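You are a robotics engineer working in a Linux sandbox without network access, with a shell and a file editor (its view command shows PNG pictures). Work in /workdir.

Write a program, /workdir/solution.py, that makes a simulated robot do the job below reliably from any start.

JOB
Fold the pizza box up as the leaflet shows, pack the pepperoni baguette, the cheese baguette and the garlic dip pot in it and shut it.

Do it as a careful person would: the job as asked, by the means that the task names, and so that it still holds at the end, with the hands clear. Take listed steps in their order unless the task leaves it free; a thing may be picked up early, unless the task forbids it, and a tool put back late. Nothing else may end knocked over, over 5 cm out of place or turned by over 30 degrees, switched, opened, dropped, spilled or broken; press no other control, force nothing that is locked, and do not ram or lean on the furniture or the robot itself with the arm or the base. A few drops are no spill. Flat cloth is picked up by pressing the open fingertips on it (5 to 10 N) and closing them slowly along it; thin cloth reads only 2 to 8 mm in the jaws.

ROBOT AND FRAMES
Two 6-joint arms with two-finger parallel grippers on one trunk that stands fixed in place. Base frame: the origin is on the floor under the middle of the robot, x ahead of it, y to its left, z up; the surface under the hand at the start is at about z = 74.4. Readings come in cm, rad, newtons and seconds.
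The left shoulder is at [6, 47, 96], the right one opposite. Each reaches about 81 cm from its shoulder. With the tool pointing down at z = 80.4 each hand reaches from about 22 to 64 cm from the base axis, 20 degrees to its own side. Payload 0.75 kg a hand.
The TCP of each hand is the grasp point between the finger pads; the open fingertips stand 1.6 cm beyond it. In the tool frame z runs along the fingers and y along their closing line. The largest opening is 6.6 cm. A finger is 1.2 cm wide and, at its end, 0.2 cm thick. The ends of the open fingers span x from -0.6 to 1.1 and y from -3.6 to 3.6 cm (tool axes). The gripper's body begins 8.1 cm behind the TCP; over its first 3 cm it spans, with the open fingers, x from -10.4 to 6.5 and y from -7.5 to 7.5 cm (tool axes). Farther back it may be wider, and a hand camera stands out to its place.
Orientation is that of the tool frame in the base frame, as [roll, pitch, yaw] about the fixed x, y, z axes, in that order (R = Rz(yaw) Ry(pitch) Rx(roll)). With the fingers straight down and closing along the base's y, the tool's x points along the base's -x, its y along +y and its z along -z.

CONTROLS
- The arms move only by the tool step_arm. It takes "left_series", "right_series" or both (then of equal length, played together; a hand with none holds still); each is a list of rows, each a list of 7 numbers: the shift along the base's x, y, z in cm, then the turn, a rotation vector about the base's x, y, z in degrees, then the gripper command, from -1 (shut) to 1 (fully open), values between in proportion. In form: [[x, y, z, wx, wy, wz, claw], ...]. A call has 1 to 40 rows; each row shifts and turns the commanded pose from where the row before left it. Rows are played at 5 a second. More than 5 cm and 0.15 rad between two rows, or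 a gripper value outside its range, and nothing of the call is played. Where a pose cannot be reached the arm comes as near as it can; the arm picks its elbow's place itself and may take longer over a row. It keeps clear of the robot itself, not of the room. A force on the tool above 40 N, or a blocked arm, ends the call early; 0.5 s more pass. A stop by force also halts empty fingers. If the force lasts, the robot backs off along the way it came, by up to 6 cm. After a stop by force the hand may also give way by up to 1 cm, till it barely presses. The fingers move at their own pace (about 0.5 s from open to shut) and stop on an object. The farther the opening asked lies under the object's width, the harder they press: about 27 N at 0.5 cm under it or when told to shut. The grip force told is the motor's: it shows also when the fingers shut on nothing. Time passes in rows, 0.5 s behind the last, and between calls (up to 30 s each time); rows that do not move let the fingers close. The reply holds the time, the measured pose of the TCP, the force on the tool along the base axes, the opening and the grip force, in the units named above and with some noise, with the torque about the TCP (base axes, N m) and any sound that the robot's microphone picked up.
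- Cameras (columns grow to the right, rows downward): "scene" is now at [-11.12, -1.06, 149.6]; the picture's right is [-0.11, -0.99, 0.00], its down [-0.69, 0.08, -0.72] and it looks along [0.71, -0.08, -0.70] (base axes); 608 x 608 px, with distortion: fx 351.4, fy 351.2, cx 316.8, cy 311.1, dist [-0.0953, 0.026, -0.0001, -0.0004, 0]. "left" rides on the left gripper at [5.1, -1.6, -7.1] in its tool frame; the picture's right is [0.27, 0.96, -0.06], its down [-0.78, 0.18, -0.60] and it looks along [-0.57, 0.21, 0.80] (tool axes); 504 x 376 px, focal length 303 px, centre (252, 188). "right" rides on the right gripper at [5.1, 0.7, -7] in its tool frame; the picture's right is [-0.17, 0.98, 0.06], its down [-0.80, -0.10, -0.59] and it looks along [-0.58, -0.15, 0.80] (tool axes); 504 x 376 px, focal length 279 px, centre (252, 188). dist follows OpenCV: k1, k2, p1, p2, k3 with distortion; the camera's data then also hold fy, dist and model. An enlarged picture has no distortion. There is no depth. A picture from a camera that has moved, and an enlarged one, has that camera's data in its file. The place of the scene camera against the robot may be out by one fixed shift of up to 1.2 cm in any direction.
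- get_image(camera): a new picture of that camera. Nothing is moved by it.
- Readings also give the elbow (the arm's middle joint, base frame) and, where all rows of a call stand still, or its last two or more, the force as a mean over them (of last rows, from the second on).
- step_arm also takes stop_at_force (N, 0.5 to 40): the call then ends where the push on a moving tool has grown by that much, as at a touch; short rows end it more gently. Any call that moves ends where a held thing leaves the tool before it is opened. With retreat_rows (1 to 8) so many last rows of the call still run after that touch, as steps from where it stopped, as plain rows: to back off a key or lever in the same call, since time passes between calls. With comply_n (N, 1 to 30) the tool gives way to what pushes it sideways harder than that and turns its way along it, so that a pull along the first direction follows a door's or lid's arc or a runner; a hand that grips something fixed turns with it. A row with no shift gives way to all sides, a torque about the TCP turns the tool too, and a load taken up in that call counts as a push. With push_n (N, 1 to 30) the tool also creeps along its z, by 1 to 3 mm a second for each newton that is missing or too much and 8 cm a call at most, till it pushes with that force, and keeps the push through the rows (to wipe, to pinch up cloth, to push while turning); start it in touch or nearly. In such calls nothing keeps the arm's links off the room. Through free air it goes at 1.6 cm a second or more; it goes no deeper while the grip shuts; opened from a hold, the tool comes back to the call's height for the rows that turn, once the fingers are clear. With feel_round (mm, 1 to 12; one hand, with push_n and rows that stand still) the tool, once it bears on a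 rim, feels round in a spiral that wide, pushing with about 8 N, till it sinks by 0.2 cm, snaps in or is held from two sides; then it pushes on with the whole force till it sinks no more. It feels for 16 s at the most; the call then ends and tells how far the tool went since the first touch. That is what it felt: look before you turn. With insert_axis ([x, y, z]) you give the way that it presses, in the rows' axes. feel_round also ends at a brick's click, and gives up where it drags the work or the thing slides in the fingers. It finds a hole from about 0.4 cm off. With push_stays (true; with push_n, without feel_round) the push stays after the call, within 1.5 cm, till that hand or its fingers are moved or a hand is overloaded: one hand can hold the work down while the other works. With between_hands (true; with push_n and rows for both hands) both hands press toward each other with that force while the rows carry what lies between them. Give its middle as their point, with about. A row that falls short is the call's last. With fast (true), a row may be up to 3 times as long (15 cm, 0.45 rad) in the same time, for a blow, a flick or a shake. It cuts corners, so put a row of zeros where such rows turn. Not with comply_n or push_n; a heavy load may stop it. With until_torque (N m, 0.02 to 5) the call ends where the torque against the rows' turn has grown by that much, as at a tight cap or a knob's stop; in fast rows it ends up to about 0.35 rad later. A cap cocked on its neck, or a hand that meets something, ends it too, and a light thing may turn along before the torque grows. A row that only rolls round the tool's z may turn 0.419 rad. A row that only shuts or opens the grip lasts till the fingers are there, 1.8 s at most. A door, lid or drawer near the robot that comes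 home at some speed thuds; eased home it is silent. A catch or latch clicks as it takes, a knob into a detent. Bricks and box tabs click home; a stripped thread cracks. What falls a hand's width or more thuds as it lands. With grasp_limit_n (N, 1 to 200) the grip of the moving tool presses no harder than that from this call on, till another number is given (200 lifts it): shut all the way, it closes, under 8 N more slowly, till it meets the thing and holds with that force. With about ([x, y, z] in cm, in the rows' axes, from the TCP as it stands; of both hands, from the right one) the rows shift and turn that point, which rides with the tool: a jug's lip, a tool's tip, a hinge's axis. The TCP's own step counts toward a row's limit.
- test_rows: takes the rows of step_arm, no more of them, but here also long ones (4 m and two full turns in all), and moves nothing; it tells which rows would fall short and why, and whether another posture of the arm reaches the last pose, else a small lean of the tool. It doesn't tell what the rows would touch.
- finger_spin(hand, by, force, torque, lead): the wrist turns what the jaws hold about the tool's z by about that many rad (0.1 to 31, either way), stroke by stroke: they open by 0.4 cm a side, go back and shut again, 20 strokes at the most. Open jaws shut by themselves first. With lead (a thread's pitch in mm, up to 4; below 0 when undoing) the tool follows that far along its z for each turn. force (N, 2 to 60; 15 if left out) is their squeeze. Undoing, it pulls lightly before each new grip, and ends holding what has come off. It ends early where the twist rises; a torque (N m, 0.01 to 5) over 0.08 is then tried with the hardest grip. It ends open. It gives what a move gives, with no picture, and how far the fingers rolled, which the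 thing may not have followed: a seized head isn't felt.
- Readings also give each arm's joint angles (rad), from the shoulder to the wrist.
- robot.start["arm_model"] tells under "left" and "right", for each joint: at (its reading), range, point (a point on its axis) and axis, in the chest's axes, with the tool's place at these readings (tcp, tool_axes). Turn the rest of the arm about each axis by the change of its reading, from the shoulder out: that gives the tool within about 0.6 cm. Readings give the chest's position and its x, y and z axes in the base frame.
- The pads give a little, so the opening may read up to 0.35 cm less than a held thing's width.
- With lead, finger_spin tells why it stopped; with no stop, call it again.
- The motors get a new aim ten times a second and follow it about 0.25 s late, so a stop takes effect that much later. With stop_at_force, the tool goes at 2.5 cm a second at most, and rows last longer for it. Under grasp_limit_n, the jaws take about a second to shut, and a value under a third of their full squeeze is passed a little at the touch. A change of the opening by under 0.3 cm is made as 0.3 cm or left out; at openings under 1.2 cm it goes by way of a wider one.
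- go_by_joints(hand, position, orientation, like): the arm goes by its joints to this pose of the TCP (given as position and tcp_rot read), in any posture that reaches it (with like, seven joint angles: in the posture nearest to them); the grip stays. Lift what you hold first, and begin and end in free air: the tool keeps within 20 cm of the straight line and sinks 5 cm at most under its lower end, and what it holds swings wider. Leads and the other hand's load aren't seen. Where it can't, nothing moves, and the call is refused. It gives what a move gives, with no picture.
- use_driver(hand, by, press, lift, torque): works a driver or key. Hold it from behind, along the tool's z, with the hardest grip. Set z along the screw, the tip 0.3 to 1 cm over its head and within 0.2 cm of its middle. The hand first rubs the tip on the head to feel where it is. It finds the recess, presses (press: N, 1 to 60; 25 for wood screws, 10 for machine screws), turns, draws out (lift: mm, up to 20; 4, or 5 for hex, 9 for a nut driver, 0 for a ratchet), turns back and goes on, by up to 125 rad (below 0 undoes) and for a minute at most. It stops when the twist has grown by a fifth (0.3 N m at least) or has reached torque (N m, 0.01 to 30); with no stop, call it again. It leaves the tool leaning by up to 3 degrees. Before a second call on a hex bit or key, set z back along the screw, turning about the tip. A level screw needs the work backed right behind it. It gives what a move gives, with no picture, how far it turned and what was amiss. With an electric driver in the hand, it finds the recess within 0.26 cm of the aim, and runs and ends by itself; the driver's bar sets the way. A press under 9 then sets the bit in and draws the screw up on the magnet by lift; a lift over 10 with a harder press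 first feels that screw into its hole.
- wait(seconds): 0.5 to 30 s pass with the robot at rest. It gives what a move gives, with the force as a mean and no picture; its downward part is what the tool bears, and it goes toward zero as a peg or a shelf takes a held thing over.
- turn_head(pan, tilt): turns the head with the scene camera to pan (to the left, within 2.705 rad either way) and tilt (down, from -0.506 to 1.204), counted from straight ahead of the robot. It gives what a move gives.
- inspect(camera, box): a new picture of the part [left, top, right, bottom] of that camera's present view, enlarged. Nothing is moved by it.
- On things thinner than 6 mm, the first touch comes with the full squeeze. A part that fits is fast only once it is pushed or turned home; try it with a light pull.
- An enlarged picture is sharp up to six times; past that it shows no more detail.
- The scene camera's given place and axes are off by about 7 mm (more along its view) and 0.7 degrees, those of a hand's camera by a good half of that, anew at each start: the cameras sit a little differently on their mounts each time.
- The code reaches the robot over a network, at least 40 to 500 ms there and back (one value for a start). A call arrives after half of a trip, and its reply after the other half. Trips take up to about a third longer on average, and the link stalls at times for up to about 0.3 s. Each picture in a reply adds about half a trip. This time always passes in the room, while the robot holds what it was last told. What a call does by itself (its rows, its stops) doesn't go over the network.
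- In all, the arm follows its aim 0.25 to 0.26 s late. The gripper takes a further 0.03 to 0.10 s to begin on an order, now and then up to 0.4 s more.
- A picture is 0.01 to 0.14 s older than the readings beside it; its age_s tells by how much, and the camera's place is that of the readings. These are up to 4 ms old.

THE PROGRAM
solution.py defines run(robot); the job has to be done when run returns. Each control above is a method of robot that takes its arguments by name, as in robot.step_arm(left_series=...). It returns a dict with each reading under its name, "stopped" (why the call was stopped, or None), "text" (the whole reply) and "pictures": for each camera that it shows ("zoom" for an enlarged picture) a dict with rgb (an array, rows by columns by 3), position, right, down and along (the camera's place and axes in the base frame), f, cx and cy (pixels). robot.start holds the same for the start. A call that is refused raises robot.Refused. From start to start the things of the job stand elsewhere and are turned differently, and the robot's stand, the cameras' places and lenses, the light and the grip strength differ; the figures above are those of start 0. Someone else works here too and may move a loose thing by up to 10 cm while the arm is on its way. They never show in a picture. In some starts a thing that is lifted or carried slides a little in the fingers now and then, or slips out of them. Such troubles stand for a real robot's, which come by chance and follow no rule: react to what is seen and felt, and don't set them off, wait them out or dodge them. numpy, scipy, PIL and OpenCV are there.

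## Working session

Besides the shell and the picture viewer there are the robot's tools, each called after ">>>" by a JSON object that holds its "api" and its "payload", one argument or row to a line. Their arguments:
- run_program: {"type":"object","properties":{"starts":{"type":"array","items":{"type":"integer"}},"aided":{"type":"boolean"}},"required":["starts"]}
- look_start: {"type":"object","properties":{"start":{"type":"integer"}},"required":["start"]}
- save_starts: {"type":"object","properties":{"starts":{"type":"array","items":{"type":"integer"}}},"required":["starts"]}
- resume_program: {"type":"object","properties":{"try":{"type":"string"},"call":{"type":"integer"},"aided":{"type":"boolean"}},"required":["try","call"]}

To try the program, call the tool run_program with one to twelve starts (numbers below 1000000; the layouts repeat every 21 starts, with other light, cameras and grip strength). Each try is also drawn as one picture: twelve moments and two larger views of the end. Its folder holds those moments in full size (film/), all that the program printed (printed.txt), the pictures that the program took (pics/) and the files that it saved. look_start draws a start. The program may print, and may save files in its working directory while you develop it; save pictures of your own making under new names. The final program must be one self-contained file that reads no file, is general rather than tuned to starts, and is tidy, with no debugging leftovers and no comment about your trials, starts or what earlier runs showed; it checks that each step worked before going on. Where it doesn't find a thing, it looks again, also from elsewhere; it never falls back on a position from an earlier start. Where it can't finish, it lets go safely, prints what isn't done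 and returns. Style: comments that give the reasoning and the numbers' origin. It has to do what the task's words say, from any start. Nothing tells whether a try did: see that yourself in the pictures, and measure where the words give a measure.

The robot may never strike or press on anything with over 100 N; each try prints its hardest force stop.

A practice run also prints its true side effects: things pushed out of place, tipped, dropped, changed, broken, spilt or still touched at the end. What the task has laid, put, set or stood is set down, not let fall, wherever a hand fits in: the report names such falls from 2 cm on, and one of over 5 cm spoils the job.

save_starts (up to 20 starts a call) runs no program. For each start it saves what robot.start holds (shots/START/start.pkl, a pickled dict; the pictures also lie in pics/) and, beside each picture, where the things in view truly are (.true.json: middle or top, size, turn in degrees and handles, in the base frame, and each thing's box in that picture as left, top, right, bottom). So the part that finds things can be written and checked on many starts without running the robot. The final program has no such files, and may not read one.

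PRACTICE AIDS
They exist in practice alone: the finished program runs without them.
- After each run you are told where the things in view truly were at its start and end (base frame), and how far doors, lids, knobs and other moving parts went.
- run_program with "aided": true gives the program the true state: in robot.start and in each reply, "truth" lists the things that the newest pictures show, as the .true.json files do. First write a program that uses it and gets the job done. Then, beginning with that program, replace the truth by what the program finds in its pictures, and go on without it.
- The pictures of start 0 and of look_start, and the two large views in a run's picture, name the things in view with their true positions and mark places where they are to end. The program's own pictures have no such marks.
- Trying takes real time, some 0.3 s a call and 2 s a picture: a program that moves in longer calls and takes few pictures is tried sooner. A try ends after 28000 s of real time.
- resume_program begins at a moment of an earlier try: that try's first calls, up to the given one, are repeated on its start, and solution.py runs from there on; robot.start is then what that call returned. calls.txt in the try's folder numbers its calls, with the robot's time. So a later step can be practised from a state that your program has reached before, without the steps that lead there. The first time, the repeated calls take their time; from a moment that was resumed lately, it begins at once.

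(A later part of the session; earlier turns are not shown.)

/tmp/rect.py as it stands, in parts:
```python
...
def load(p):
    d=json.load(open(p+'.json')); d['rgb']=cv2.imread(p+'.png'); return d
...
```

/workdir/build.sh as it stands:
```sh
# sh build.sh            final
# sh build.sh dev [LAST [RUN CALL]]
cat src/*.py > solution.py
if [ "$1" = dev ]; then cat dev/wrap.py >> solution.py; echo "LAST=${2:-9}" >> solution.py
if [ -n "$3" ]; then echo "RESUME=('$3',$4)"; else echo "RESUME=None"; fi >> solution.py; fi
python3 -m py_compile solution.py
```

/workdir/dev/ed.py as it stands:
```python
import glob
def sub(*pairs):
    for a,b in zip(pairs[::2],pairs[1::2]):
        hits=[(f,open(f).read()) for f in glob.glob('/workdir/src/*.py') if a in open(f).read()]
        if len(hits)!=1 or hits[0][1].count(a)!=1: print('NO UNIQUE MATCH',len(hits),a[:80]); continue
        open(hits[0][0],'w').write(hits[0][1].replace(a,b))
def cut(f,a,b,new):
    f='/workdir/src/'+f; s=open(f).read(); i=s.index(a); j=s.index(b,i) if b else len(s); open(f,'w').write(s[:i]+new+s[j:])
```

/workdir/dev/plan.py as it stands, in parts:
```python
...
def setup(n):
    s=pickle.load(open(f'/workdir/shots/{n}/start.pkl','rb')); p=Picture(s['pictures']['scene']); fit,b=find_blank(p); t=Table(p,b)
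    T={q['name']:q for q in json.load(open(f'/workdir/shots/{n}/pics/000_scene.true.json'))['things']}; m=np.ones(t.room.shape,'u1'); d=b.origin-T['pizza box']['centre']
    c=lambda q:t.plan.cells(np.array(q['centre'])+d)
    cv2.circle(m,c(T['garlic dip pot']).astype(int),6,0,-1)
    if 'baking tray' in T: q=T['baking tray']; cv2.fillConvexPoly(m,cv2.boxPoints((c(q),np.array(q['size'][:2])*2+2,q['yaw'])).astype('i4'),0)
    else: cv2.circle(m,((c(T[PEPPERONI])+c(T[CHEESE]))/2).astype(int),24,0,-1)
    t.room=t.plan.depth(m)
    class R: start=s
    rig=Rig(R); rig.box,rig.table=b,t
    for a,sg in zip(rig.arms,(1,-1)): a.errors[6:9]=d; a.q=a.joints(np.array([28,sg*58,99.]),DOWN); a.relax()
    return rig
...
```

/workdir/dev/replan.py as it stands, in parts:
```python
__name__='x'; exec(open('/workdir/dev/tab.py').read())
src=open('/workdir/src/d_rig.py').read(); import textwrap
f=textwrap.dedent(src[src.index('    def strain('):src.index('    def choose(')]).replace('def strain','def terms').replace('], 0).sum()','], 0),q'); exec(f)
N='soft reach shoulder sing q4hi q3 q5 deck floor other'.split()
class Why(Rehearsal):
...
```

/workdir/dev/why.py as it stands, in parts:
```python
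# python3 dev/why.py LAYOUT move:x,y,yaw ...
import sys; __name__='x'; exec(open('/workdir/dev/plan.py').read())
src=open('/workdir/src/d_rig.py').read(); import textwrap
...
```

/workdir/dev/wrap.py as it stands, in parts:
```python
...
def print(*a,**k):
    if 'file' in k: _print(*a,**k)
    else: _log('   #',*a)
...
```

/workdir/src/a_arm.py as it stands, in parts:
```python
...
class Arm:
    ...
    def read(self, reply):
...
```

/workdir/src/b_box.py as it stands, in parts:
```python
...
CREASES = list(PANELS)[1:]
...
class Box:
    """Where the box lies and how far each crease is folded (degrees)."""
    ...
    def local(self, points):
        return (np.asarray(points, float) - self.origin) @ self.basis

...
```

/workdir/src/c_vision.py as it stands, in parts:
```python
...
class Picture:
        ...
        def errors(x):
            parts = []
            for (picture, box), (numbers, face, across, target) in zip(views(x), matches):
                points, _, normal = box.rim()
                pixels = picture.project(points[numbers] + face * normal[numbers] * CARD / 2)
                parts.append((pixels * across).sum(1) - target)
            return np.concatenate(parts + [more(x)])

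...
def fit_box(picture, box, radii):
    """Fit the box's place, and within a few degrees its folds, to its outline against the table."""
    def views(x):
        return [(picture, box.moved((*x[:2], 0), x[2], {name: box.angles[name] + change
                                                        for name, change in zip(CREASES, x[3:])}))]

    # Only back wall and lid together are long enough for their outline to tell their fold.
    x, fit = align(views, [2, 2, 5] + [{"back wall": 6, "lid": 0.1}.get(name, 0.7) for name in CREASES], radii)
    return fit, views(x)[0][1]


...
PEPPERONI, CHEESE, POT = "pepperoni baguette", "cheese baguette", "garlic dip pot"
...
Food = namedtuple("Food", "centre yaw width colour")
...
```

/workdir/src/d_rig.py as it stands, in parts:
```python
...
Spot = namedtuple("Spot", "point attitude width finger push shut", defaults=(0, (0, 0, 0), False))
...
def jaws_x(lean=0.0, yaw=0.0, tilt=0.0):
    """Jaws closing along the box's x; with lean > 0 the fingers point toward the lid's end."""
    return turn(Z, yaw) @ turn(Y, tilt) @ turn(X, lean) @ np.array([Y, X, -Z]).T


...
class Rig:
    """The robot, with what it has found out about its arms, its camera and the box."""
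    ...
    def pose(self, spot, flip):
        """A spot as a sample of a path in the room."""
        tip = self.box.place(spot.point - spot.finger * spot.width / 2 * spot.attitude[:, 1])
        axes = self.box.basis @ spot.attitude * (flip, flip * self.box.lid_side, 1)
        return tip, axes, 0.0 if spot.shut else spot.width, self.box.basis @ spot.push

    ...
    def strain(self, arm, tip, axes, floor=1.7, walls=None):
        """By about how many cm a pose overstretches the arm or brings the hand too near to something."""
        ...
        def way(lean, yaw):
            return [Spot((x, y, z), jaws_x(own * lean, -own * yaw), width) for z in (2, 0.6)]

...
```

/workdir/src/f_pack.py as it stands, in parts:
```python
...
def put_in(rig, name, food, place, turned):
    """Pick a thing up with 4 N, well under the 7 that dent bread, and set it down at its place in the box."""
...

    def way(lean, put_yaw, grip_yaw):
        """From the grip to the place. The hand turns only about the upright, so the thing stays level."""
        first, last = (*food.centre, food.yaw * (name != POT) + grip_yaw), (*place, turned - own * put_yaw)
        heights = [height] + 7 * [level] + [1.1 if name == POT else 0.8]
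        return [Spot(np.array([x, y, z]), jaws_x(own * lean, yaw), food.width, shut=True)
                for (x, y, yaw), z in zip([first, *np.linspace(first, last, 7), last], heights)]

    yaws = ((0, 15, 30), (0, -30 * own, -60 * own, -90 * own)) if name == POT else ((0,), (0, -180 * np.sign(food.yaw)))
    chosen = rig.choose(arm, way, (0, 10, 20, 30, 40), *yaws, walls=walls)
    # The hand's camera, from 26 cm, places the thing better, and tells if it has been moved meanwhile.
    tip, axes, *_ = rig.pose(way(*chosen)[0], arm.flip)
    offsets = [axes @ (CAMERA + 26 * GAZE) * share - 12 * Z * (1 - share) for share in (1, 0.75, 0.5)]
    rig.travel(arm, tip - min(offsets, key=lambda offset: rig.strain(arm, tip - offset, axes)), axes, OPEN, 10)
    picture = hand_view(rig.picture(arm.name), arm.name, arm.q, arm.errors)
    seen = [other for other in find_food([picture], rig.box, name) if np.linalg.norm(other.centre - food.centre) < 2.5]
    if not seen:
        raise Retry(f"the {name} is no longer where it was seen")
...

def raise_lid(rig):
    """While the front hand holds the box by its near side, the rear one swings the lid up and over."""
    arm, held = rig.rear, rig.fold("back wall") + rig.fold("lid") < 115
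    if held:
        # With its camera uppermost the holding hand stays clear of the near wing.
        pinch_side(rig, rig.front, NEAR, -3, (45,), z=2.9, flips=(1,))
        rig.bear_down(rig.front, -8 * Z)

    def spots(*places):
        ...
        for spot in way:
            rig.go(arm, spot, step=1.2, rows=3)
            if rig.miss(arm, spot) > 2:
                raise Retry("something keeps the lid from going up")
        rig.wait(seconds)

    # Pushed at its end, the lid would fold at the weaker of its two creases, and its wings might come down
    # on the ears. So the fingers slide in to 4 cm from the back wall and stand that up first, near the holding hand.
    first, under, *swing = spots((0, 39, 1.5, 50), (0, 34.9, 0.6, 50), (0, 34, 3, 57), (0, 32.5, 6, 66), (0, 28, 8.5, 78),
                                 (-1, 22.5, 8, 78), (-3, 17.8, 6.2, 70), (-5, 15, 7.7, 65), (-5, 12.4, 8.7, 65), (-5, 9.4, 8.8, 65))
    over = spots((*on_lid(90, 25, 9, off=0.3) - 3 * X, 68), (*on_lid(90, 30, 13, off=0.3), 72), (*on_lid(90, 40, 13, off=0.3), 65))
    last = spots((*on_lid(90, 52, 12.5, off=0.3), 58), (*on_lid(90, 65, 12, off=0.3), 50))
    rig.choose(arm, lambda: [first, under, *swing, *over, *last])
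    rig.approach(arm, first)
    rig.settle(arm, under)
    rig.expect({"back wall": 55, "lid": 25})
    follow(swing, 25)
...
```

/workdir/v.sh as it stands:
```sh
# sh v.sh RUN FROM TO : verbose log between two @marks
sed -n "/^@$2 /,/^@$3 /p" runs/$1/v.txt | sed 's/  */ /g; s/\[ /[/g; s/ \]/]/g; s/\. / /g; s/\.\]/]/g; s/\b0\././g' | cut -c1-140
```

```bash
cd /workdir && python3 - <<'E'
exec(open('dev/ed.py').read())
sub('(0, 39, 1.5, 50), (0, 34.9, 0.6, 50), (0, 34, 3, 57)','(0, 38, 1.5, 47), (0, 35, 0.6, 47), (0, 34, 3, 57)')
E
cat > dev/food.py <<'E'
__name__='x'; exec(open('/workdir/dev/plan.py').read())
class Stop(Exception): pass
_c=Rig.choose
def choose(s,arm,way,*c,**k):
    r=_c(s,arm,way,*c,**k); st=[s.strain(arm,*s.pose(p,arm.flip)[:2],walls=k.get('walls')) for p in way(*r)]
    raise Stop('%s%s%+d'%(arm.name[0],[int(v) for v in r],arm.flip)+(' !%.1f@%d'%(max(st),np.argmax(st)) if max(st)>.4 else ''))
Rig.choose=choose
import os
for n in sorted(map(int,os.listdir('/workdir/shots'))):
    try: rig=setup(n)
    except KeyError: continue
    T={q['name']:q for q in json.load(open(f'/workdir/shots/{n}/pics/000_scene.true.json'))['things']}; d=rig.arms[0].errors[6:9]
    ls=rig.box.lid_side; rig.box=Box((42,-9*ls,rig.box.origin[2]),0,ls,{c:(7 if c=='back wall' else 0 if c=='lid' else 90) for c in CREASES})
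    def food(name):
        q=T[name]; a=np.radians(q['yaw']); v=np.array([np.cos(a),np.sin(a),0])@rig.box.basis
        return Food(rig.box.local(np.array(q['centre'])+d)[:2],np.degrees(np.arctan2(v[1],v[0]))%180-90,5,0)
    end=np.sign(food(POT).centre[1]); o=[]
    for name, place, turned in ((PEPPERONI, (4.3, -1.6 * end), -8 * end), (CHEESE, (-4.3, -1.6 * end), 8 * end),(POT, (0, 5.9 * end), 0)):
        try: put_in(rig,name,food(name),place,turned)
        except Stop as e: o.append('(%d,%d)'%tuple(T[name]['centre'][:2])+str(e).replace(', ',','))
    if '!' in ''.join(o): print(n,*o)
E
python3 dev/food.py
```

```text
8 (57,-37)r[0,0,0]+1 (62,-42)r[10,0,0]-1 (22,38)l[10,0,0]+1 !2.2@0
11 (33,-46)r[0,0,0]+1 (35,-39)r[0,0,0]+1 (27,20)l[10,0,0]+1 !1.0@0
12 (67,-46)r[10,0,-180]-1 !0.5@1 (71,-35)r[30,0,-180]-1 !2.1@8 (38,47)l[30,0,0]-1
14 (66,-46)r[30,0,0]-1 !1.2@7 (59,-43)r[30,0,0]-1 (35,35)l[0,0,0]-1
19 (59,-44)r[0,0,0]+1 (62,-37)r[10,0,0]-1 (27,43)l[10,0,0]-1 !1.7@0
33 (67,-46)r[10,0,-180]-1 !0.5@1 (71,-35)r[30,0,-180]-1 !2.1@8 (38,47)l[30,0,0]-1
35 (66,-46)r[40,0,0]-1 !1.2@8 (59,-43)r[30,0,0]-1 (35,35)l[0,0,0]-1
56 (66,-46)r[30,0,0]-1 !1.3@7 (59,-43)r[30,0,0]-1 (35,35)l[0,0,0]-1
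```

```bash
cd /workdir && python3 - <<'E'
exec(open('dev/ed.py').read())
sub('''    yaws = ((0, 15, 30), (0, -30 * own, -60 * own, -90 * own)) if name == POT else ((0,), (0, -180 * np.sign(food.yaw)))
''','''    yaws = ((0, 15, 30), (0, 45, -45, 90, -90)) if name == POT else ((0,), (0, -180, 180))
''')
s=open('dev/food.py').read()
s=s.replace("class Stop","src=open('/workdir/src/d_rig.py').read(); import textwrap\nexec(textwrap.dedent(src[src.index('    def strain('):src.index('    def choose(')]).replace('def strain','def terms').replace('], 0).sum()','], 0),q')); N='soft reach shoulder sing q4hi q3 q5 deck floor other'.split()\nclass Stop")
s=s.replace("' !%.1f@%d'%(max(st),np.argmax(st))","' !%.1f@%d %s'%(max(st),np.argmax(st),N[s.__class__.__dict__.get('x',terms)(s,arm,*s.pose(way(*r)[np.argmax(st)],arm.flip)[:2],walls=k.get('walls'))[0].argmax()])")
open('dev/food.py','w').write(s)
E
python3 dev/food.py
```

```text
12 (67,-46)r[10,0,-180]-1 !0.5@1 reach (71,-35)r[30,0,-180]-1 !2.1@8 floor (38,47)l[30,0,0]-1
14 (66,-46)r[30,0,0]-1 !1.2@7 reach (59,-43)r[30,0,0]-1 (35,35)l[0,0,0]-1
33 (67,-46)r[10,0,-180]-1 !0.5@1 reach (71,-35)r[30,0,-180]-1 !2.1@8 floor (38,47)l[30,0,0]-1
35 (66,-46)r[40,0,0]-1 !1.2@8 floor (59,-43)r[30,0,0]-1 (35,35)l[0,0,0]-1
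56 (66,-46)r[30,0,0]-1 !1.3@7 reach (59,-43)r[30,0,0]-1 (35,35)l[0,0,0]-1
```

```bash
cd /workdir && python3 - <<'E'
exec(open('dev/ed.py').read())
sub('''    def way(lean, put_yaw, grip_yaw):
        """From the grip to the place. The hand turns only about the upright, so the thing stays level."""
        first, last = (*food.centre, food.yaw * (name != POT) + grip_yaw), (*place, turned - own * put_yaw)
        heights = [height] + 7 * [level] + [1.1 if name == POT else 0.8]
        return [Spot(np.array([x, y, z]), jaws_x(own * lean, yaw), food.width, shut=True)
                for (x, y, yaw), z in zip([first, *np.linspace(first, last, 7), last], heights)]

    yaws = ((0, 15, 30), (0, 45, -45, 90, -90)) if name == POT else ((0,), (0, -180, 180))
    chosen = rig.choose(arm, way, (0, 10, 20, 30, 40), *yaws, walls=walls)
''','''    def holding(x, y, yaw, z, lean):
        return Spot(np.array([x, y, z]), jaws_x(own * lean, yaw), food.width, shut=True)

    def way(lean, grip_yaw, put_yaw, put_upright):
        """From the grip to the place. On the way the hand turns only about the upright, so the thing stays level."""
        first, last = (*food.centre, food.yaw * (name != POT) + grip_yaw), (*place, turned - own * put_yaw)
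        return [holding(*first, height, lean), *(holding(*at, level, lean) for at in np.linspace(first, last, 7)),
                holding(*last, 1.1 if name == POT else 0.8, lean - put_upright)]

    # The pot may be turned at will. A baguette that lands on one end first swivels level between the pads.
    freedom = ((0, 45, -45, 90, -90), (0, 15, 30), (0,)) if name == POT else ((0, -180, 180), (0,), (0, 6, 12))
    chosen = rig.choose(arm, way, (0, 10, 20, 30, 40), *freedom, walls=walls)
''')
E
python3 dev/food.py; sh build.sh dev
```

```text
(no output)
```

>>> {"api": "run_program", "payload": {
  "starts": [2,14],
  "aided": true
}}

```text
start 2: the program ran to its end; ended at 1787 s after 725 calls; force stops 2, the hardest at 44 N; side effects: none; picture: runs/059_start2/film.png
truly, at the start (base frame, cm): pizza box middle [42.3, -15.3, 74.6], turned 3.0 degrees; pepperoni baguette middle [29.9, -47.8, 75.7], turned 60.0 degrees; pizza box inside top [42.3, -15.2, 74.8], turned 3.0 degrees; cheese baguette middle [33.3, -55.1, 75.7], turned 27.0 degrees; garlic dip pot middle [49.1, 30.0, 75.7], turned 46.0 degrees; baking tray middle [31.5, -50.9, 74.9], turned -135.0 degrees; pizza box inner wall middle [43.2, -33.8, 74.6], turned to 0.0 degrees (shut 90.0, open 0.0); pizza box wall top middle [43.1, -31.1, 74.6], turned to -0.0 degrees (shut 90.0, open 0.0); pizza box left front ear middle [30.4, -29.2, 74.6], turned to -0.0 degrees (shut 90.0, open 0.0); pizza box left back ear middle [29.1, -3.0, 74.6], turned to 0.0 degrees (shut 90.0, open 0.0); pizza box front wall middle [42.9, -28.4, 74.6], turned to -0.0 degrees (shut 90.0, open 0.0); pizza box left lid wing middle [29.4, 10.0, 74.6], turned to 0.0 degrees (shut 90.0, open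 0.0); pizza box back wall middle [41.6, -2.3, 74.6], turned to -0.0 degrees (shut 90.0, open 0.0); pizza box left side middle [29.7, -16.0, 74.6], turned to 0.0 degrees (shut 90.0, open 0.0); pizza box lid middle [41.0, 10.2, 74.6], turned to -0.0 degrees (shut 90.0, open 0.0); pizza box right front ear middle [55.5, -27.9, 74.6], turned to -0.0 degrees (shut 90.0, open 0.0)
truly, at the end (base frame, cm): pizza box middle [41.1, -12.3, 74.6], turned 4.0 degrees; garlic dip pot middle [40.9, -6.4, 76.0], turned 45.0 degrees; baking tray middle [31.5, -50.9, 74.9], turned -135.0 degrees; pizza box wall top middle [41.8, -22.6, 79.5], turned to 84.7 degrees (shut 90.0, open 0.0); pizza box front wall middle [41.8, -23.0, 77.0], turned to 89.4 degrees (shut 90.0, open 0.0); pizza box inner wall middle [41.7, -22.3, 77.1], turned to 94.4 degrees (shut 90.0, open 0.0)
truly, parts that move: pizza box inner wall turns from 90 (shut) to 0 (open) degrees: 0 at the start, 0 to 109.6 on the way, 94.4 at the end; pizza box wall top turns from 90 (shut) to 0 (open) degrees: -0 at the start, -0 to 102.6 on the way, 84.7 at the end; pizza box left front ear turns from 90 (shut) to 0 (open) degrees: -0 at the start, -0.3 to 172 on the way, 89.6 at the end; pizza box left back ear turns from 90 (shut) to 0 (open) degrees: 0 at the start, 0 to 172 on the way, 89.5 at the end; pizza box front wall turns from 90 (shut) to 0 (open) degrees: -0 at the start, -1.7 to 90.9 on the way, 89.4 at the end; pizza box left lid wing turns from 90 (shut) to 0 (open) degrees: 0 at the start, -0.8 to 157.1 on the way, 91.4 at the end; pizza box back wall turns from 90 (shut) to 0 (open) degrees: -0 at the start, -8.4 to 90.5 on the way, 87.5 at the end; pizza box left side turns from 90 (shut) to 0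 (open) degrees: 0 at the start, 0 to 133.2 on the way, 89.4 at the end

start 14: the program ran to its end; ended at 1569 s after 660 calls; force stops 1, the hardest at 40 N; side effects: none; picture: runs/059_start14/film.png
truly, at the start (base frame, cm): pizza box middle [37.2, 8.2, 74.7], turned -162.0 degrees; pepperoni baguette middle [66.4, -46.8, 75.9], turned 28.0 degrees; pizza box inside top [37.3, 8.1, 74.9], turned -162.0 degrees; cheese baguette middle [59.7, -43.6, 75.9], turned -131.0 degrees; garlic dip pot middle [35.5, 35.4, 75.8], turned 77.0 degrees; pizza box right side middle [25.2, 4.4, 74.7], turned to 0.0 degrees (shut 90.0, open 0.0); pizza box front wall middle [33.2, 20.7, 74.7], turned to -0.0 degrees (shut 90.0, open 0.0); pizza box back wall middle [41.2, -4.2, 74.7], turned to -0.0 degrees (shut 90.0, open 0.0); pizza box right lid wing middle [34.1, -20.0, 74.7], turned to 0.0 degrees (shut 90.0, open 0.0); pizza box wall top middle [32.3, 23.3, 74.7], turned to 0.0 degrees (shut 90.0, open 0.0); pizza box left side middle [49.2, 12.1, 74.7], turned to 0.0 degrees (shut 90.0, open 0.0); pizza box right front ear middle [21.2, 17.0, 74.7], turned to -0.0 degrees (shut 90.0, open 0.0); pizza box right back ear middle [29.3, -8.0, 74.7], turned to 0.0 degrees (shut 90.0, open 0.0); pizza box lid middle [45.1, -16.2, 74.7], turned to 0.0 degrees (shut 90.0, open 0.0); pizza box inner wall middle [31.5, 25.8, 74.7], turned to 0.0 degrees (shut 90.0, open 0.0); pizza box left front ear middle [45.1, 24.7, 74.7], turned to -0.0 degrees (shut 90.0, open 0.0)
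truly, at the end (base frame, cm): pizza box middle [43.0, 9.2, 74.7], turned -179.0 degrees; pepperoni baguette middle [47.4, 7.8, 75.8], turned 84.0 degrees; pizza box inside top [43.0, 9.0, 74.9], turned -179.0 degrees; cheese baguette middle [38.8, 7.4, 75.8], turned -80.0 degrees; garlic dip pot middle [43.0, 15.1, 76.1], turned 78.0 degrees; baking tray middle [62.9, -45.1, 75.1], turned 65.0 degrees; paper napkins middle [68.2, 60.1, 81.5], turned -70.0 degrees
truly, parts that move: pizza box right side turns from 90 (shut) to 0 (open) degrees: 0 at the start, 0 to 135.1 on the way, 89.8 at the end; pizza box front wall turns from 90 (shut) to 0 (open) degrees: -0 at the start, -1.5 to 91.1 on the way, 89.4 at the end; pizza box back wall turns from 90 (shut) to 0 (open) degrees: -0 at the start, -1.7 to 90.6 on the way, 87.5 at the end; pizza box right lid wing turns from 90 (shut) to 0 (open) degrees: 0 at the start, 0 to 164.8 on the way, 94.4 at the end; pizza box wall top turns from 90 (shut) to 0 (open) degrees: 0 at the start, 0 to 103.3 on the way, 84.9 at the end; pizza box left side turns from 90 (shut) to 0 (open) degrees: 0 at the start, -8.5 to 136.7 on the way, 91.4 at the end; pizza box right front ear turns from 90 (shut) to 0 (open) degrees: -0 at the start, -1.6 to 172 on the way, 89.6 at the end; pizza box right back ear turns from 90 (shut) to 0 (open) degrees: 0 at the start, -3.1 to 172 on the way, 89.4 at the end
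```

```bash
cd /workdir; python3 lg.py 059 | sed 's/drag_box [-0-9.,]* /D/g' | cut -c1-800
```

```text
## 059_start14 
  food 21,-34:3.2/0.06 34,35:4.6/0.59 65,-47:5.4/0.93 58,-43:6.0/0.61 =(36,8,18) cal l 7 1.00 = cal r 7 0.99 
  @56 raise_ear = feR=14(15) @74 D=(40,7,2) @92 D=(42,9,1) @107 c_near_side = sL=25(25) feR=26(27) @131 f_side -1 = sL=80(80) @150 flatten_ear = feR=6(8) @160 c_far_side =(42,8,1) sR=19(22) @179 f_side 1 = sR=83(81) 
  @199 f_ear -1 -1 = sL=82(80) feL=92(93) @220 f_ear 1 -1 = sR=77(74) feR=108(93) @241 f_ear -1 1 = sL=82(81) feR=108(93) beL=96(93) @262 f_ear 1 1 = sR=81(78) beR=88(95) @283 stand_side_up 1 = sR=83(82) 
  @298 c_front_wall = fw=11(13) @316 c_top_strip =(41,8,4) fw=16(17) top=64(61) @338 roll_front_over !362 STOP-l-force !365 click, click = fw=90(90) top=81(81) in=20(98) 
  @370 c_wing 1 = bw=1(4) wR=12(16) @388 D=(42,14,-5) bw=1(2) @404 f_wing 1 = bw=0(2) wR=99(97) @423 D=(44,17,-4) bw=0(1) @439 c_wing -1 = bw=0(3) wL=17(18) @457 f_wing -1 =(44,18,-3) bw=0(0) wL=94(95) @478 c_back_wall = bw=12(14) @496 f_flap = bw=10(12) flap=71(68) 
  @517 D=(42,9,-0) @540 put_in pepperoni (([23.2, 55.9]), 63, 5.4) 8.0 = @564 put_in cheese (([16.4, 52.5]), 42, 5.6) -8.0 = @590 put_in garlic dip pot (([-7.4, -26.3]), 55, 4.6) 0 = 
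  @612 close_lid = bw=88(88) lid=91(94) # The box is folded, packed and shut. END 660 t=1568 sL=90 sR=91 feL=90 feR=90 beL=89 beR=90 fw=89 top=85 in=94 bw=88 lid=94 wL=94 wR=97 flap=86
## 059_start2 
  food 48,30:4.6/0.41 32,-53:5.3/0.34 29,-46:5.1/0.74 =(42,-14,3) cal l 7 0.97 = cal r 7 0.99 
  @56 raise_ear = feR=12(14) @74 c_near_side = sL=25(24) feR=26(27) @98 f_side -1 =(43,-14,4) sL=80(79) @118 flatten_ear = feR=4(8) @128 D=(41,-11,8) @144 c_far_side = sR=17(21) @162 f_side 1 = sR=85(82) 
  @181 f_ear -1 -1 = sL=78(78) feL=96(94) @202 f_ear 1 -1 = sR=85(82) feR=96(94) @223 f_ear -1 1 = sL=78(80) beL=92(92) @244 f_ear 1 1 = sR=78(76) beR=96(93) @265 stand_side_up -1 = sL=80(80) @280 stand_side_up 1 = sR=85(83) 
  @295 D=(39,-5,16) @312 c_front_wall = fw=11(14) @330 c_top_strip = fw=16(17) top=63(60) @352 roll_front_over !370 STOP-r-force !375 STOP-r-held !381 STOP-r-force !385 click, click = sL=80(89) fw=90(90) top=81(80) in=20(99) 
  @390 c_wing 1 = bw=1(2) wR=5(18) @408 c_wing 1 =(40,-6,13) bw=2(7) wR=8(16) @426 D=(41,-17,-0) bw=1(-1) @444 D=(42,-19,4) bw=1(-1) @459 f_wing 1 = bw=0(-2) wR=99(95) @478 D=(44,-19,-1) bw=0(-1) @494 c_wing -1 = bw=1(2) wL=16(16) @512 f_wing -1 =(44,-20,-1) bw=-0(-2) wL=90(92) @532 c_back_wall = bw=16(14) @550 D=(41,-15,0) bw=15(14) @567 f_flap = bw=12(11) flap=68(65) 
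  @588 D=(41,-11,4) @607 put_in pepperoni (([-13.7, -34.8]), -32, 5.1) -8.0 = @630 put_in cheese (([-10.6, -42.1]), -69, 5.4) 8.0 = @653 put_in garlic dip pot (([11 , 41.4]), -86, 4.5) 0 = beR=96(88) 
  @677 close_lid chose tuck_lid_in r [] 1 strain 0.6 = bw=88(88) lid=91(94) # The box is folded, packed and shut. END 725 t=1787 sL=89 sR=92 feL=90 feR=90 beL=90 beR=90 fw=89 top=85 in=94 bw=88 lid=94 wL=91 wR=95 flap=86
```

```bash
cd /workdir; mkdir -p bak && cp -r src bak/059; ls runs/059_start2/film; n=$(grep -m1 close_lid runs/059_start2/log.txt | cut -d' ' -f1 | tr -d @); sh v.sh 059_start2 $n 99999 | sed -n '9,48p' | sed 's/raise_lid //; s/tuck_lid_in //; s/follow //'
```

```text
00_0s.png
01_80s.png
02_137s.png
03_297s.png
04_532s.png
05_689s.png
06_860s.png
07_991s.png
08_1223s.png
09_1484s.png
10_1602s.png
11_1787s.png
 686 l [0 38 1.5] e [0 -.1 -.1] F [-6 1 5] w0.0 x=411 y=-119
 687 l [0 35 .6] e [-.1 0 -.1] F [-6 2 6] w0.0
 688 l [0 34 3] e [-.1 0 -.1] F [-1 0 4] w0.0
 689 l [0 32.5 6] e [.3 -0 -0] F [-6 1 5] w0.0 bw=17 lid=3
 690 l [0 28 8.5] e [-0 -0 -.1] F [-5 2 6] w0.0 bw=24 lid=6
 691 l [-1 22.5 8] e [1.5 1.2 .2] F [-5 13 10] w0.0 bw=26 lid=9 flap=68 x=413 y=-123
 692 l [-3 17.8 6.2] e [-1 -1.1 .6] F [-6 6 4] w0.0 bw=34 lid=25 flap=66 x=416 y=-130 yaw=2
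 693 l [-5 15 7.7] e [-.1 .4 -1.1] F [0 2 -9] w0.0 bw=41
 694 l [-5 12.4 8.7] e [-0 -.1 .1] F [0 2 -7] w0.0 bw=64
 695 l [-5 9.4 8.8] e [-.2 0 -.1] F [-6 8 6] w0.0 beR=89 bw=84
 697 l [-3 7.1 13.2] e [0 -.1 -0] F [1 0 -8] w0.0 bw=87
 698 l [0 4.4 16.4] e [-.2 -.1 -.3] F [-9 9 3] w0.0 bw=90
 699 l [0 2.5 15.1] e [-.1 0 0] F [-8 11 4] w0.0 lid=36
 702 l [0 1 12.9] e [-0 0 .3] F [-7 12 4] w0.0 lid=47
 703 l [0 -.1 10.3] e [-0 .1 -.1] F [-6 10 5] w0.0 lid=63
 chose r [] 1 strain .6
 706 r [0 -10.1 15.5] e [.1 -.1 0] F [12 8 0] w4.8
 707 r [0 -10.4 11.8] e [0 -.2 .2] F [1 0 6] w4.8 lid=65
 chose l [45, 0] -1 strain .0
 710 l [0 14 3.8] e [-0 .1 0] F [-6 6 5] w5.1
 711 l [0 11.3 3.8] e [-0 -0 -0] F [-6 8 5] w5.1
 712 r [0 -10.5 9.4] e [.1 -.2 0] F [7 2 0] w4.6 bw=86 lid=76 flap=71
 713 r [0 -9.7 8.5] e [0 .4 .1] F [2 -2 5] w4.0 lid=78 flap=97 x=413 y=-124
 714 r [0 -9.1 7.9] e [-.1 .4 .1] F [1 -2 5] w3.5 flap=110 x=411
 715 r [0 -9.2 6.9] e [-.2 .2 .1] F [2 -2 4] w3.5 lid=82 flap=106 y=-122
 716 r [0 -9.3 6] e [-.2 .1 -0] F [1 -2 4] w3.5 lid=84 flap=102
 717 r [0 -9.7 5.8] e [.1 -.5 -.3] F [0 0 -5] w3.5 lid=86 flap=90 yaw=4
 718 r [0 -10 5.8] e [.1 -.4 -.2] F [-8 -4 3] w3.5 lid=88
 719 r [0 -10.3 5.8] e [-.1 .1 -.1] F [-9 -5 2] w3.4 lid=91 flap=88
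 720 r [0 -10.4 5.8] e [-0 .1 0] F [-11 -8 2] w3.8 lid=94 flap=86
 = [40.8 -11.3] 4 bw=88(88) lid=91(94) p768
 # The box is folded, packed and shut.
END 725 t=1787 sL=89 sR=92 feL=90 feR=90 beL=90 beR=90 fw=89 top=85 in=94 bw=88 lid=94 wL=91 wR=95 flap=86
```

View /workdir/runs/059_start2/film.png

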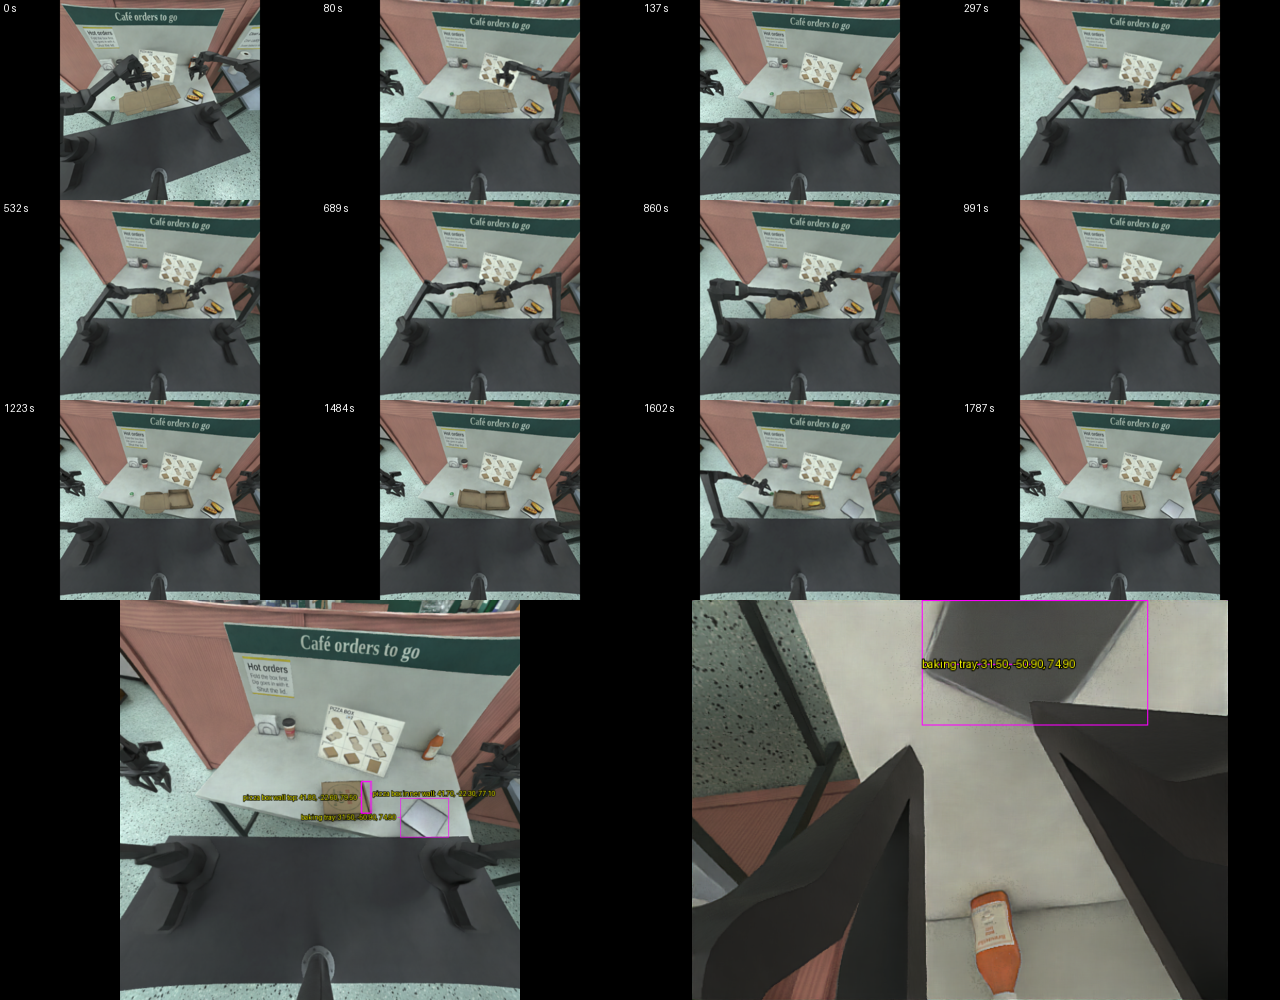

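```bash
cd /workdir && ls && wc -l src/*.py && cat build.sh && cat src/f_pack.py
```

```text
__pycache__
bak
build.sh
dev
lg.py
mk.sh
mont.py
pics
runs
shots
solution.py
src
start0
v.sh
  192 src/a_arm.py
  118 src/b_box.py
  311 src/c_vision.py
  303 src/d_rig.py
  166 src/d_setup.py
  354 src/e_fold.py
  190 src/f_pack.py
 1634 total
# sh build.sh            final
# sh build.sh dev [LAST [RUN CALL]]
cat src/*.py > solution.py
if [ "$1" = dev ]; then cat dev/wrap.py >> solution.py; echo "LAST=${2:-9}" >> solution.py
if [ -n "$3" ]; then echo "RESUME=('$3',$4)"; else echo "RESUME=None"; fi >> solution.py; fi
python3 -m py_compile solution.py


# ------------------------------------------------------------------- packing

def look_for_food(rig, name):
    """Find a thing with the scene camera. Of the two baguettes, the redder has the pepperoni."""
    for reach in (None, 45, 24):
        if reach:
            # A parked hand may be hiding it.
            for arm, s in zip(rig.arms, (1, -1)):
                rig.travel(arm, np.array([reach, s * 68, 108]), DOWN, None, 0)
        thirds = [rig.enlarged(np.array(list(product((18, 82), (y, y + 50), rig.box.origin[2:])))) for y in (-75, -30, 15)]
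        found = [food for food in sorted(find_food(thirds, rig.box, name), key=lambda food: food.centre[0])
                 if rig.table.at(rig.box.place((*food.centre, 0)))[1] > -2]
        if name == POT and found:
            return max(found, key=lambda food: food.colour)
        if len(found) >= 2:
            return (max if name == PEPPERONI else min)(found[:2], key=lambda food: food.colour)
    raise Failed(f"the {name} is not to be seen")


def put_in(rig, name, food, place, turned):
    """Pick a thing up with 4 N, well under the 7 that dent bread, and set it down at its place in the box."""
    arm = rig.front if food.centre[1] < place[1] else rig.rear
    own, walls = 1 if arm is rig.front else -1, rig.box.rim()[0]
    # The fingertips go to 0.45 cm over the thing's foot; the tray's floor is 0.4 cm high.
    height = 0.75 if name == POT else 0.85

    # The thing's foot passes 1.5 cm over the walls, and over the lid's edges if it comes from that end.
    rim = rig.box.local(walls)
    level = rim[rim[:, 1] < max(food.centre[1], 0) + 15, 2].max() + height + 1.6

    def holding(x, y, yaw, z, lean):
        return Spot(np.array([x, y, z]), jaws_x(own * lean, yaw), food.width, shut=True)

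    def way(lean, grip_yaw, put_yaw, put_upright):
        """From the grip to the place. On the way the hand turns only about the upright, so the thing stays level."""
        first, last = (*food.centre, food.yaw * (name != POT) + grip_yaw), (*place, turned - own * put_yaw)
        return [holding(*first, height, lean), *(holding(*at, level, lean) for at in np.linspace(first, last, 7)),
                holding(*last, 1.1 if name == POT else 0.8, lean - put_upright)]

    # The pot may be turned at will. A baguette that lands on one end first swivels level between the pads.
    freedom = ((0, 45, -45, 90, -90), (0, 15, 30), (0,)) if name == POT else ((0, -180, 180), (0,), (0, 6, 12))
    chosen = rig.choose(arm, way, (0, 10, 20, 30, 40), *freedom, walls=walls)
    # The hand's camera, from 26 cm, places the thing better, and tells if it has been moved meanwhile.
    tip, axes, *_ = rig.pose(way(*chosen)[0], arm.flip)
    offsets = [axes @ (CAMERA + 26 * GAZE) * share - 12 * Z * (1 - share) for share in (1, 0.75, 0.5)]
    rig.travel(arm, tip - min(offsets, key=lambda offset: rig.strain(arm, tip - offset, axes)), axes, OPEN, 10)
    picture = hand_view(rig.picture(arm.name), arm.name, arm.q, arm.errors)
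    seen = [other for other in find_food([picture], rig.box, name) if np.linalg.norm(other.centre - food.centre) < 2.5]
    if not seen:
        raise Retry(f"the {name} is no longer where it was seen")
    food = seen[0]._replace(yaw=food.yaw + (seen[0].yaw - food.yaw + 90) % 180 - 90)
    grip, lifted, *carry, put = way(*chosen)
    grip = grip._replace(width=OPEN, shut=False)
    rig.approach(arm, grip._replace(point=grip.point + 3 * Z), height=level + 1)
    rig.settle(arm, grip._replace(point=grip.point + 2.2 * Z), 0.15)
    rig.settle(arm, grip, 0.15)
    rig.play(Path(arm).to(width=0).to(rows=5), grasp_limit_n=4)
    # So gentle a grip may take seconds to get going, and shuts slowly.
    for _ in range(10):
        opening = arm.opening
        rig.wait(1)
        if opening < OPEN - 0.5 and abs(arm.opening - opening) < 0.05:
            break
    for spots, step in (([lifted], 1), (carry, 2.5)):
        if arm.opening < 2.5 or not rig.go(arm, *spots, step=step):
            raise Retry(f"the {name} is not in the fingers")
    if not rig.box_is_there():
        rig.survey()
        rig.go(arm, carry[-1])
    rig.settle(arm, put, 0.15)
    rig.withdraw(arm, width=min(arm.opening + 1.2, OPEN), up=8)


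def pack(rig):
    """The baguettes lie lengthwise, spread at one end to make room for the pot on the side that it comes from."""
    end = np.sign(look_for_food(rig, POT).centre[1])
    rig.make_room_for(close_lid)
    for name, place, turned in ((PEPPERONI, (4.3, -1.6 * end), -8 * end), (CHEESE, (-4.3, -1.6 * end), 8 * end),
                                (POT, (0, 5.9 * end), 0)):
        set_down = False
        for tries in range(7):
            food = look_for_food(rig, name)
            if set_down and np.linalg.norm(food.centre - place) < 1.8 and (name == POT or abs(food.yaw - turned) < 20):
                break
            if tries == 6:
                raise Failed(f"the {name} is not in its place")
            set_down = rig.attempt(partial(put_in, name=name, food=food, place=place, turned=turned))


# ------------------------------------------------------------------ shutting

def raise_lid(rig):
    """While the front hand holds the box by its near side, the rear one swings the lid up and over."""
    arm, held = rig.rear, rig.fold("back wall") + rig.fold("lid") < 115
    if held:
        # With its camera uppermost the holding hand stays clear of the near wing.
        pinch_side(rig, rig.front, NEAR, -3, (45,), z=2.9, flips=(1,))
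        rig.bear_down(rig.front, -8 * Z)

    def spots(*places):
        return [Spot(point, jaws_y(-lean), 0) for *point, lean in places]

    def follow(way, seconds):
        for spot in way:
            rig.go(arm, spot, step=1.2, rows=3)
            if rig.miss(arm, spot) > 2:
                raise Retry("something keeps the lid from going up")
        rig.wait(seconds)

    # Pushed at its end, the lid would fold at the weaker of its two creases, and its wings might come down
    # on the ears. So the fingers slide in to 4 cm from the back wall and stand that up first, near the holding hand.
    first, under, *swing = spots((0, 38, 1.5, 47), (0, 35, 0.6, 47), (0, 34, 3, 57), (0, 32.5, 6, 66), (0, 28, 8.5, 78),
                                 (-1, 22.5, 8, 78), (-3, 17.8, 6.2, 70), (-5, 15, 7.7, 65), (-5, 12.4, 8.7, 65), (-5, 9.4, 8.8, 65))
    over = spots((*on_lid(90, 25, 9, off=0.3) - 3 * X, 68), (*on_lid(90, 30, 13, off=0.3), 72), (*on_lid(90, 40, 13, off=0.3), 65))
    last = spots((*on_lid(90, 52, 12.5, off=0.3), 58), (*on_lid(90, 65, 12, off=0.3), 50))
    rig.choose(arm, lambda: [first, under, *swing, *over, *last])
    rig.approach(arm, first)
    rig.settle(arm, under)
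    rig.expect({"back wall": 55, "lid": 25})
    follow(swing, 25)
    follow(over, 10)
    # Once the creases have eased, the packed box is heavy enough to stay without the holding hand.
    if held:
        rig.withdraw(rig.front, width=2.5, back=12, up=0)
    follow(last, 0.5)


def tuck_lid_in(rig):
    """The front hand straddles the lid's ridge, bends the flap in behind the front wall and presses the lid home."""
    arm, backer, rest = rig.front, rig.rear, rig.fold("flap")

    def astride(lid, flap):
        lower = on_card((0, WALL_Y), Y, (90, WALL), (lid, LID), (flap, 2.6), off=0.2)
        # The flap's crease pushes back with 1 N for 8 degrees.
        return between(lower, on_lid(90, lid, 17.8, off=0.25), push=max(flap - rest, 0) / 8 * Y)

    def backing(lean, yaw):
        return [Spot((0, y, 3.8), jaws_x(-lean, yaw), 5) for y in (14, 11.3)]

    first = astride(65, rest - 15)
    home = [between((0, y, 5.8), on_lid(90, lid, 17.5, off=0.25), push=-2 * Z)
            for lid, y in ((82, -9.7), (85, -10), (88, -10.3), (91, -10.4))]
    rig.choose(arm, lambda: [first, astride(74, 106), home[-1]])
    rig.approach(arm, first._replace(point=first.point + 3 * Z), height=16)
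    rig.settle(arm, astride(67, rest - 15), 0.4)
    # The rear hand moves down to keep the back wall upright.
    rig.withdraw(backer, back=5, up=1)
    beside, against = backing(*rig.choose(backer, backing, (45, 50), (0,)))
    rig.approach(backer, beside, height=12)
    rig.settle(backer, against, 0.15)
    for folds in ((72, rest), (73, 90), (74, 106), (77, 106), (79.5, 104)):
        rig.go(arm, astride(*folds), step=0.5, rows=3)
    for spot in home:
        if not rig.go(arm, spot, step=0.5, rows=3):
            raise Retry("something keeps the lid from going down")
    rig.wait(30)
    rig.expect({"back wall": 88, "lid": 91, "flap": 89})
    rig.withdraw(arm, up=9)
    rig.withdraw(backer, back=5, up=3)


def close_lid(rig):
    raise_lid(rig)
    tuck_lid_in(rig)


def shut(rig):
    for _ in range(3):
        rig.perform(close_lid, {"back wall": range(0, 91, 8), "lid": range(3, 92, 8)})
        # A lid whose flap has not gone in springs open by 25 degrees or more.
        if rig.fold("back wall") + rig.fold("lid") > 172:
            return
    raise Failed("the lid does not stay shut")


def run(robot):
    steps = [("setting up", set_up), ("folding the sides up", fold_sides), ("turning the ears in", fold_ears),
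             ("rolling the front wall over", fold_front), ("folding the lid's wings and flap", fold_lid_edges),
             ("packing", pack), ("shutting the box", shut)]
    rig = Rig(robot)
    for number, (_, step) in enumerate(steps):
        try:
            step(rig)
        except (Failed, robot.Refused) as trouble:
            rig.park()
            print(f"Stopped: {trouble}. Not done: {', '.join(name for name, _ in steps[number:])}.")
            return
    print("The box is folded, packed and shut.")
```

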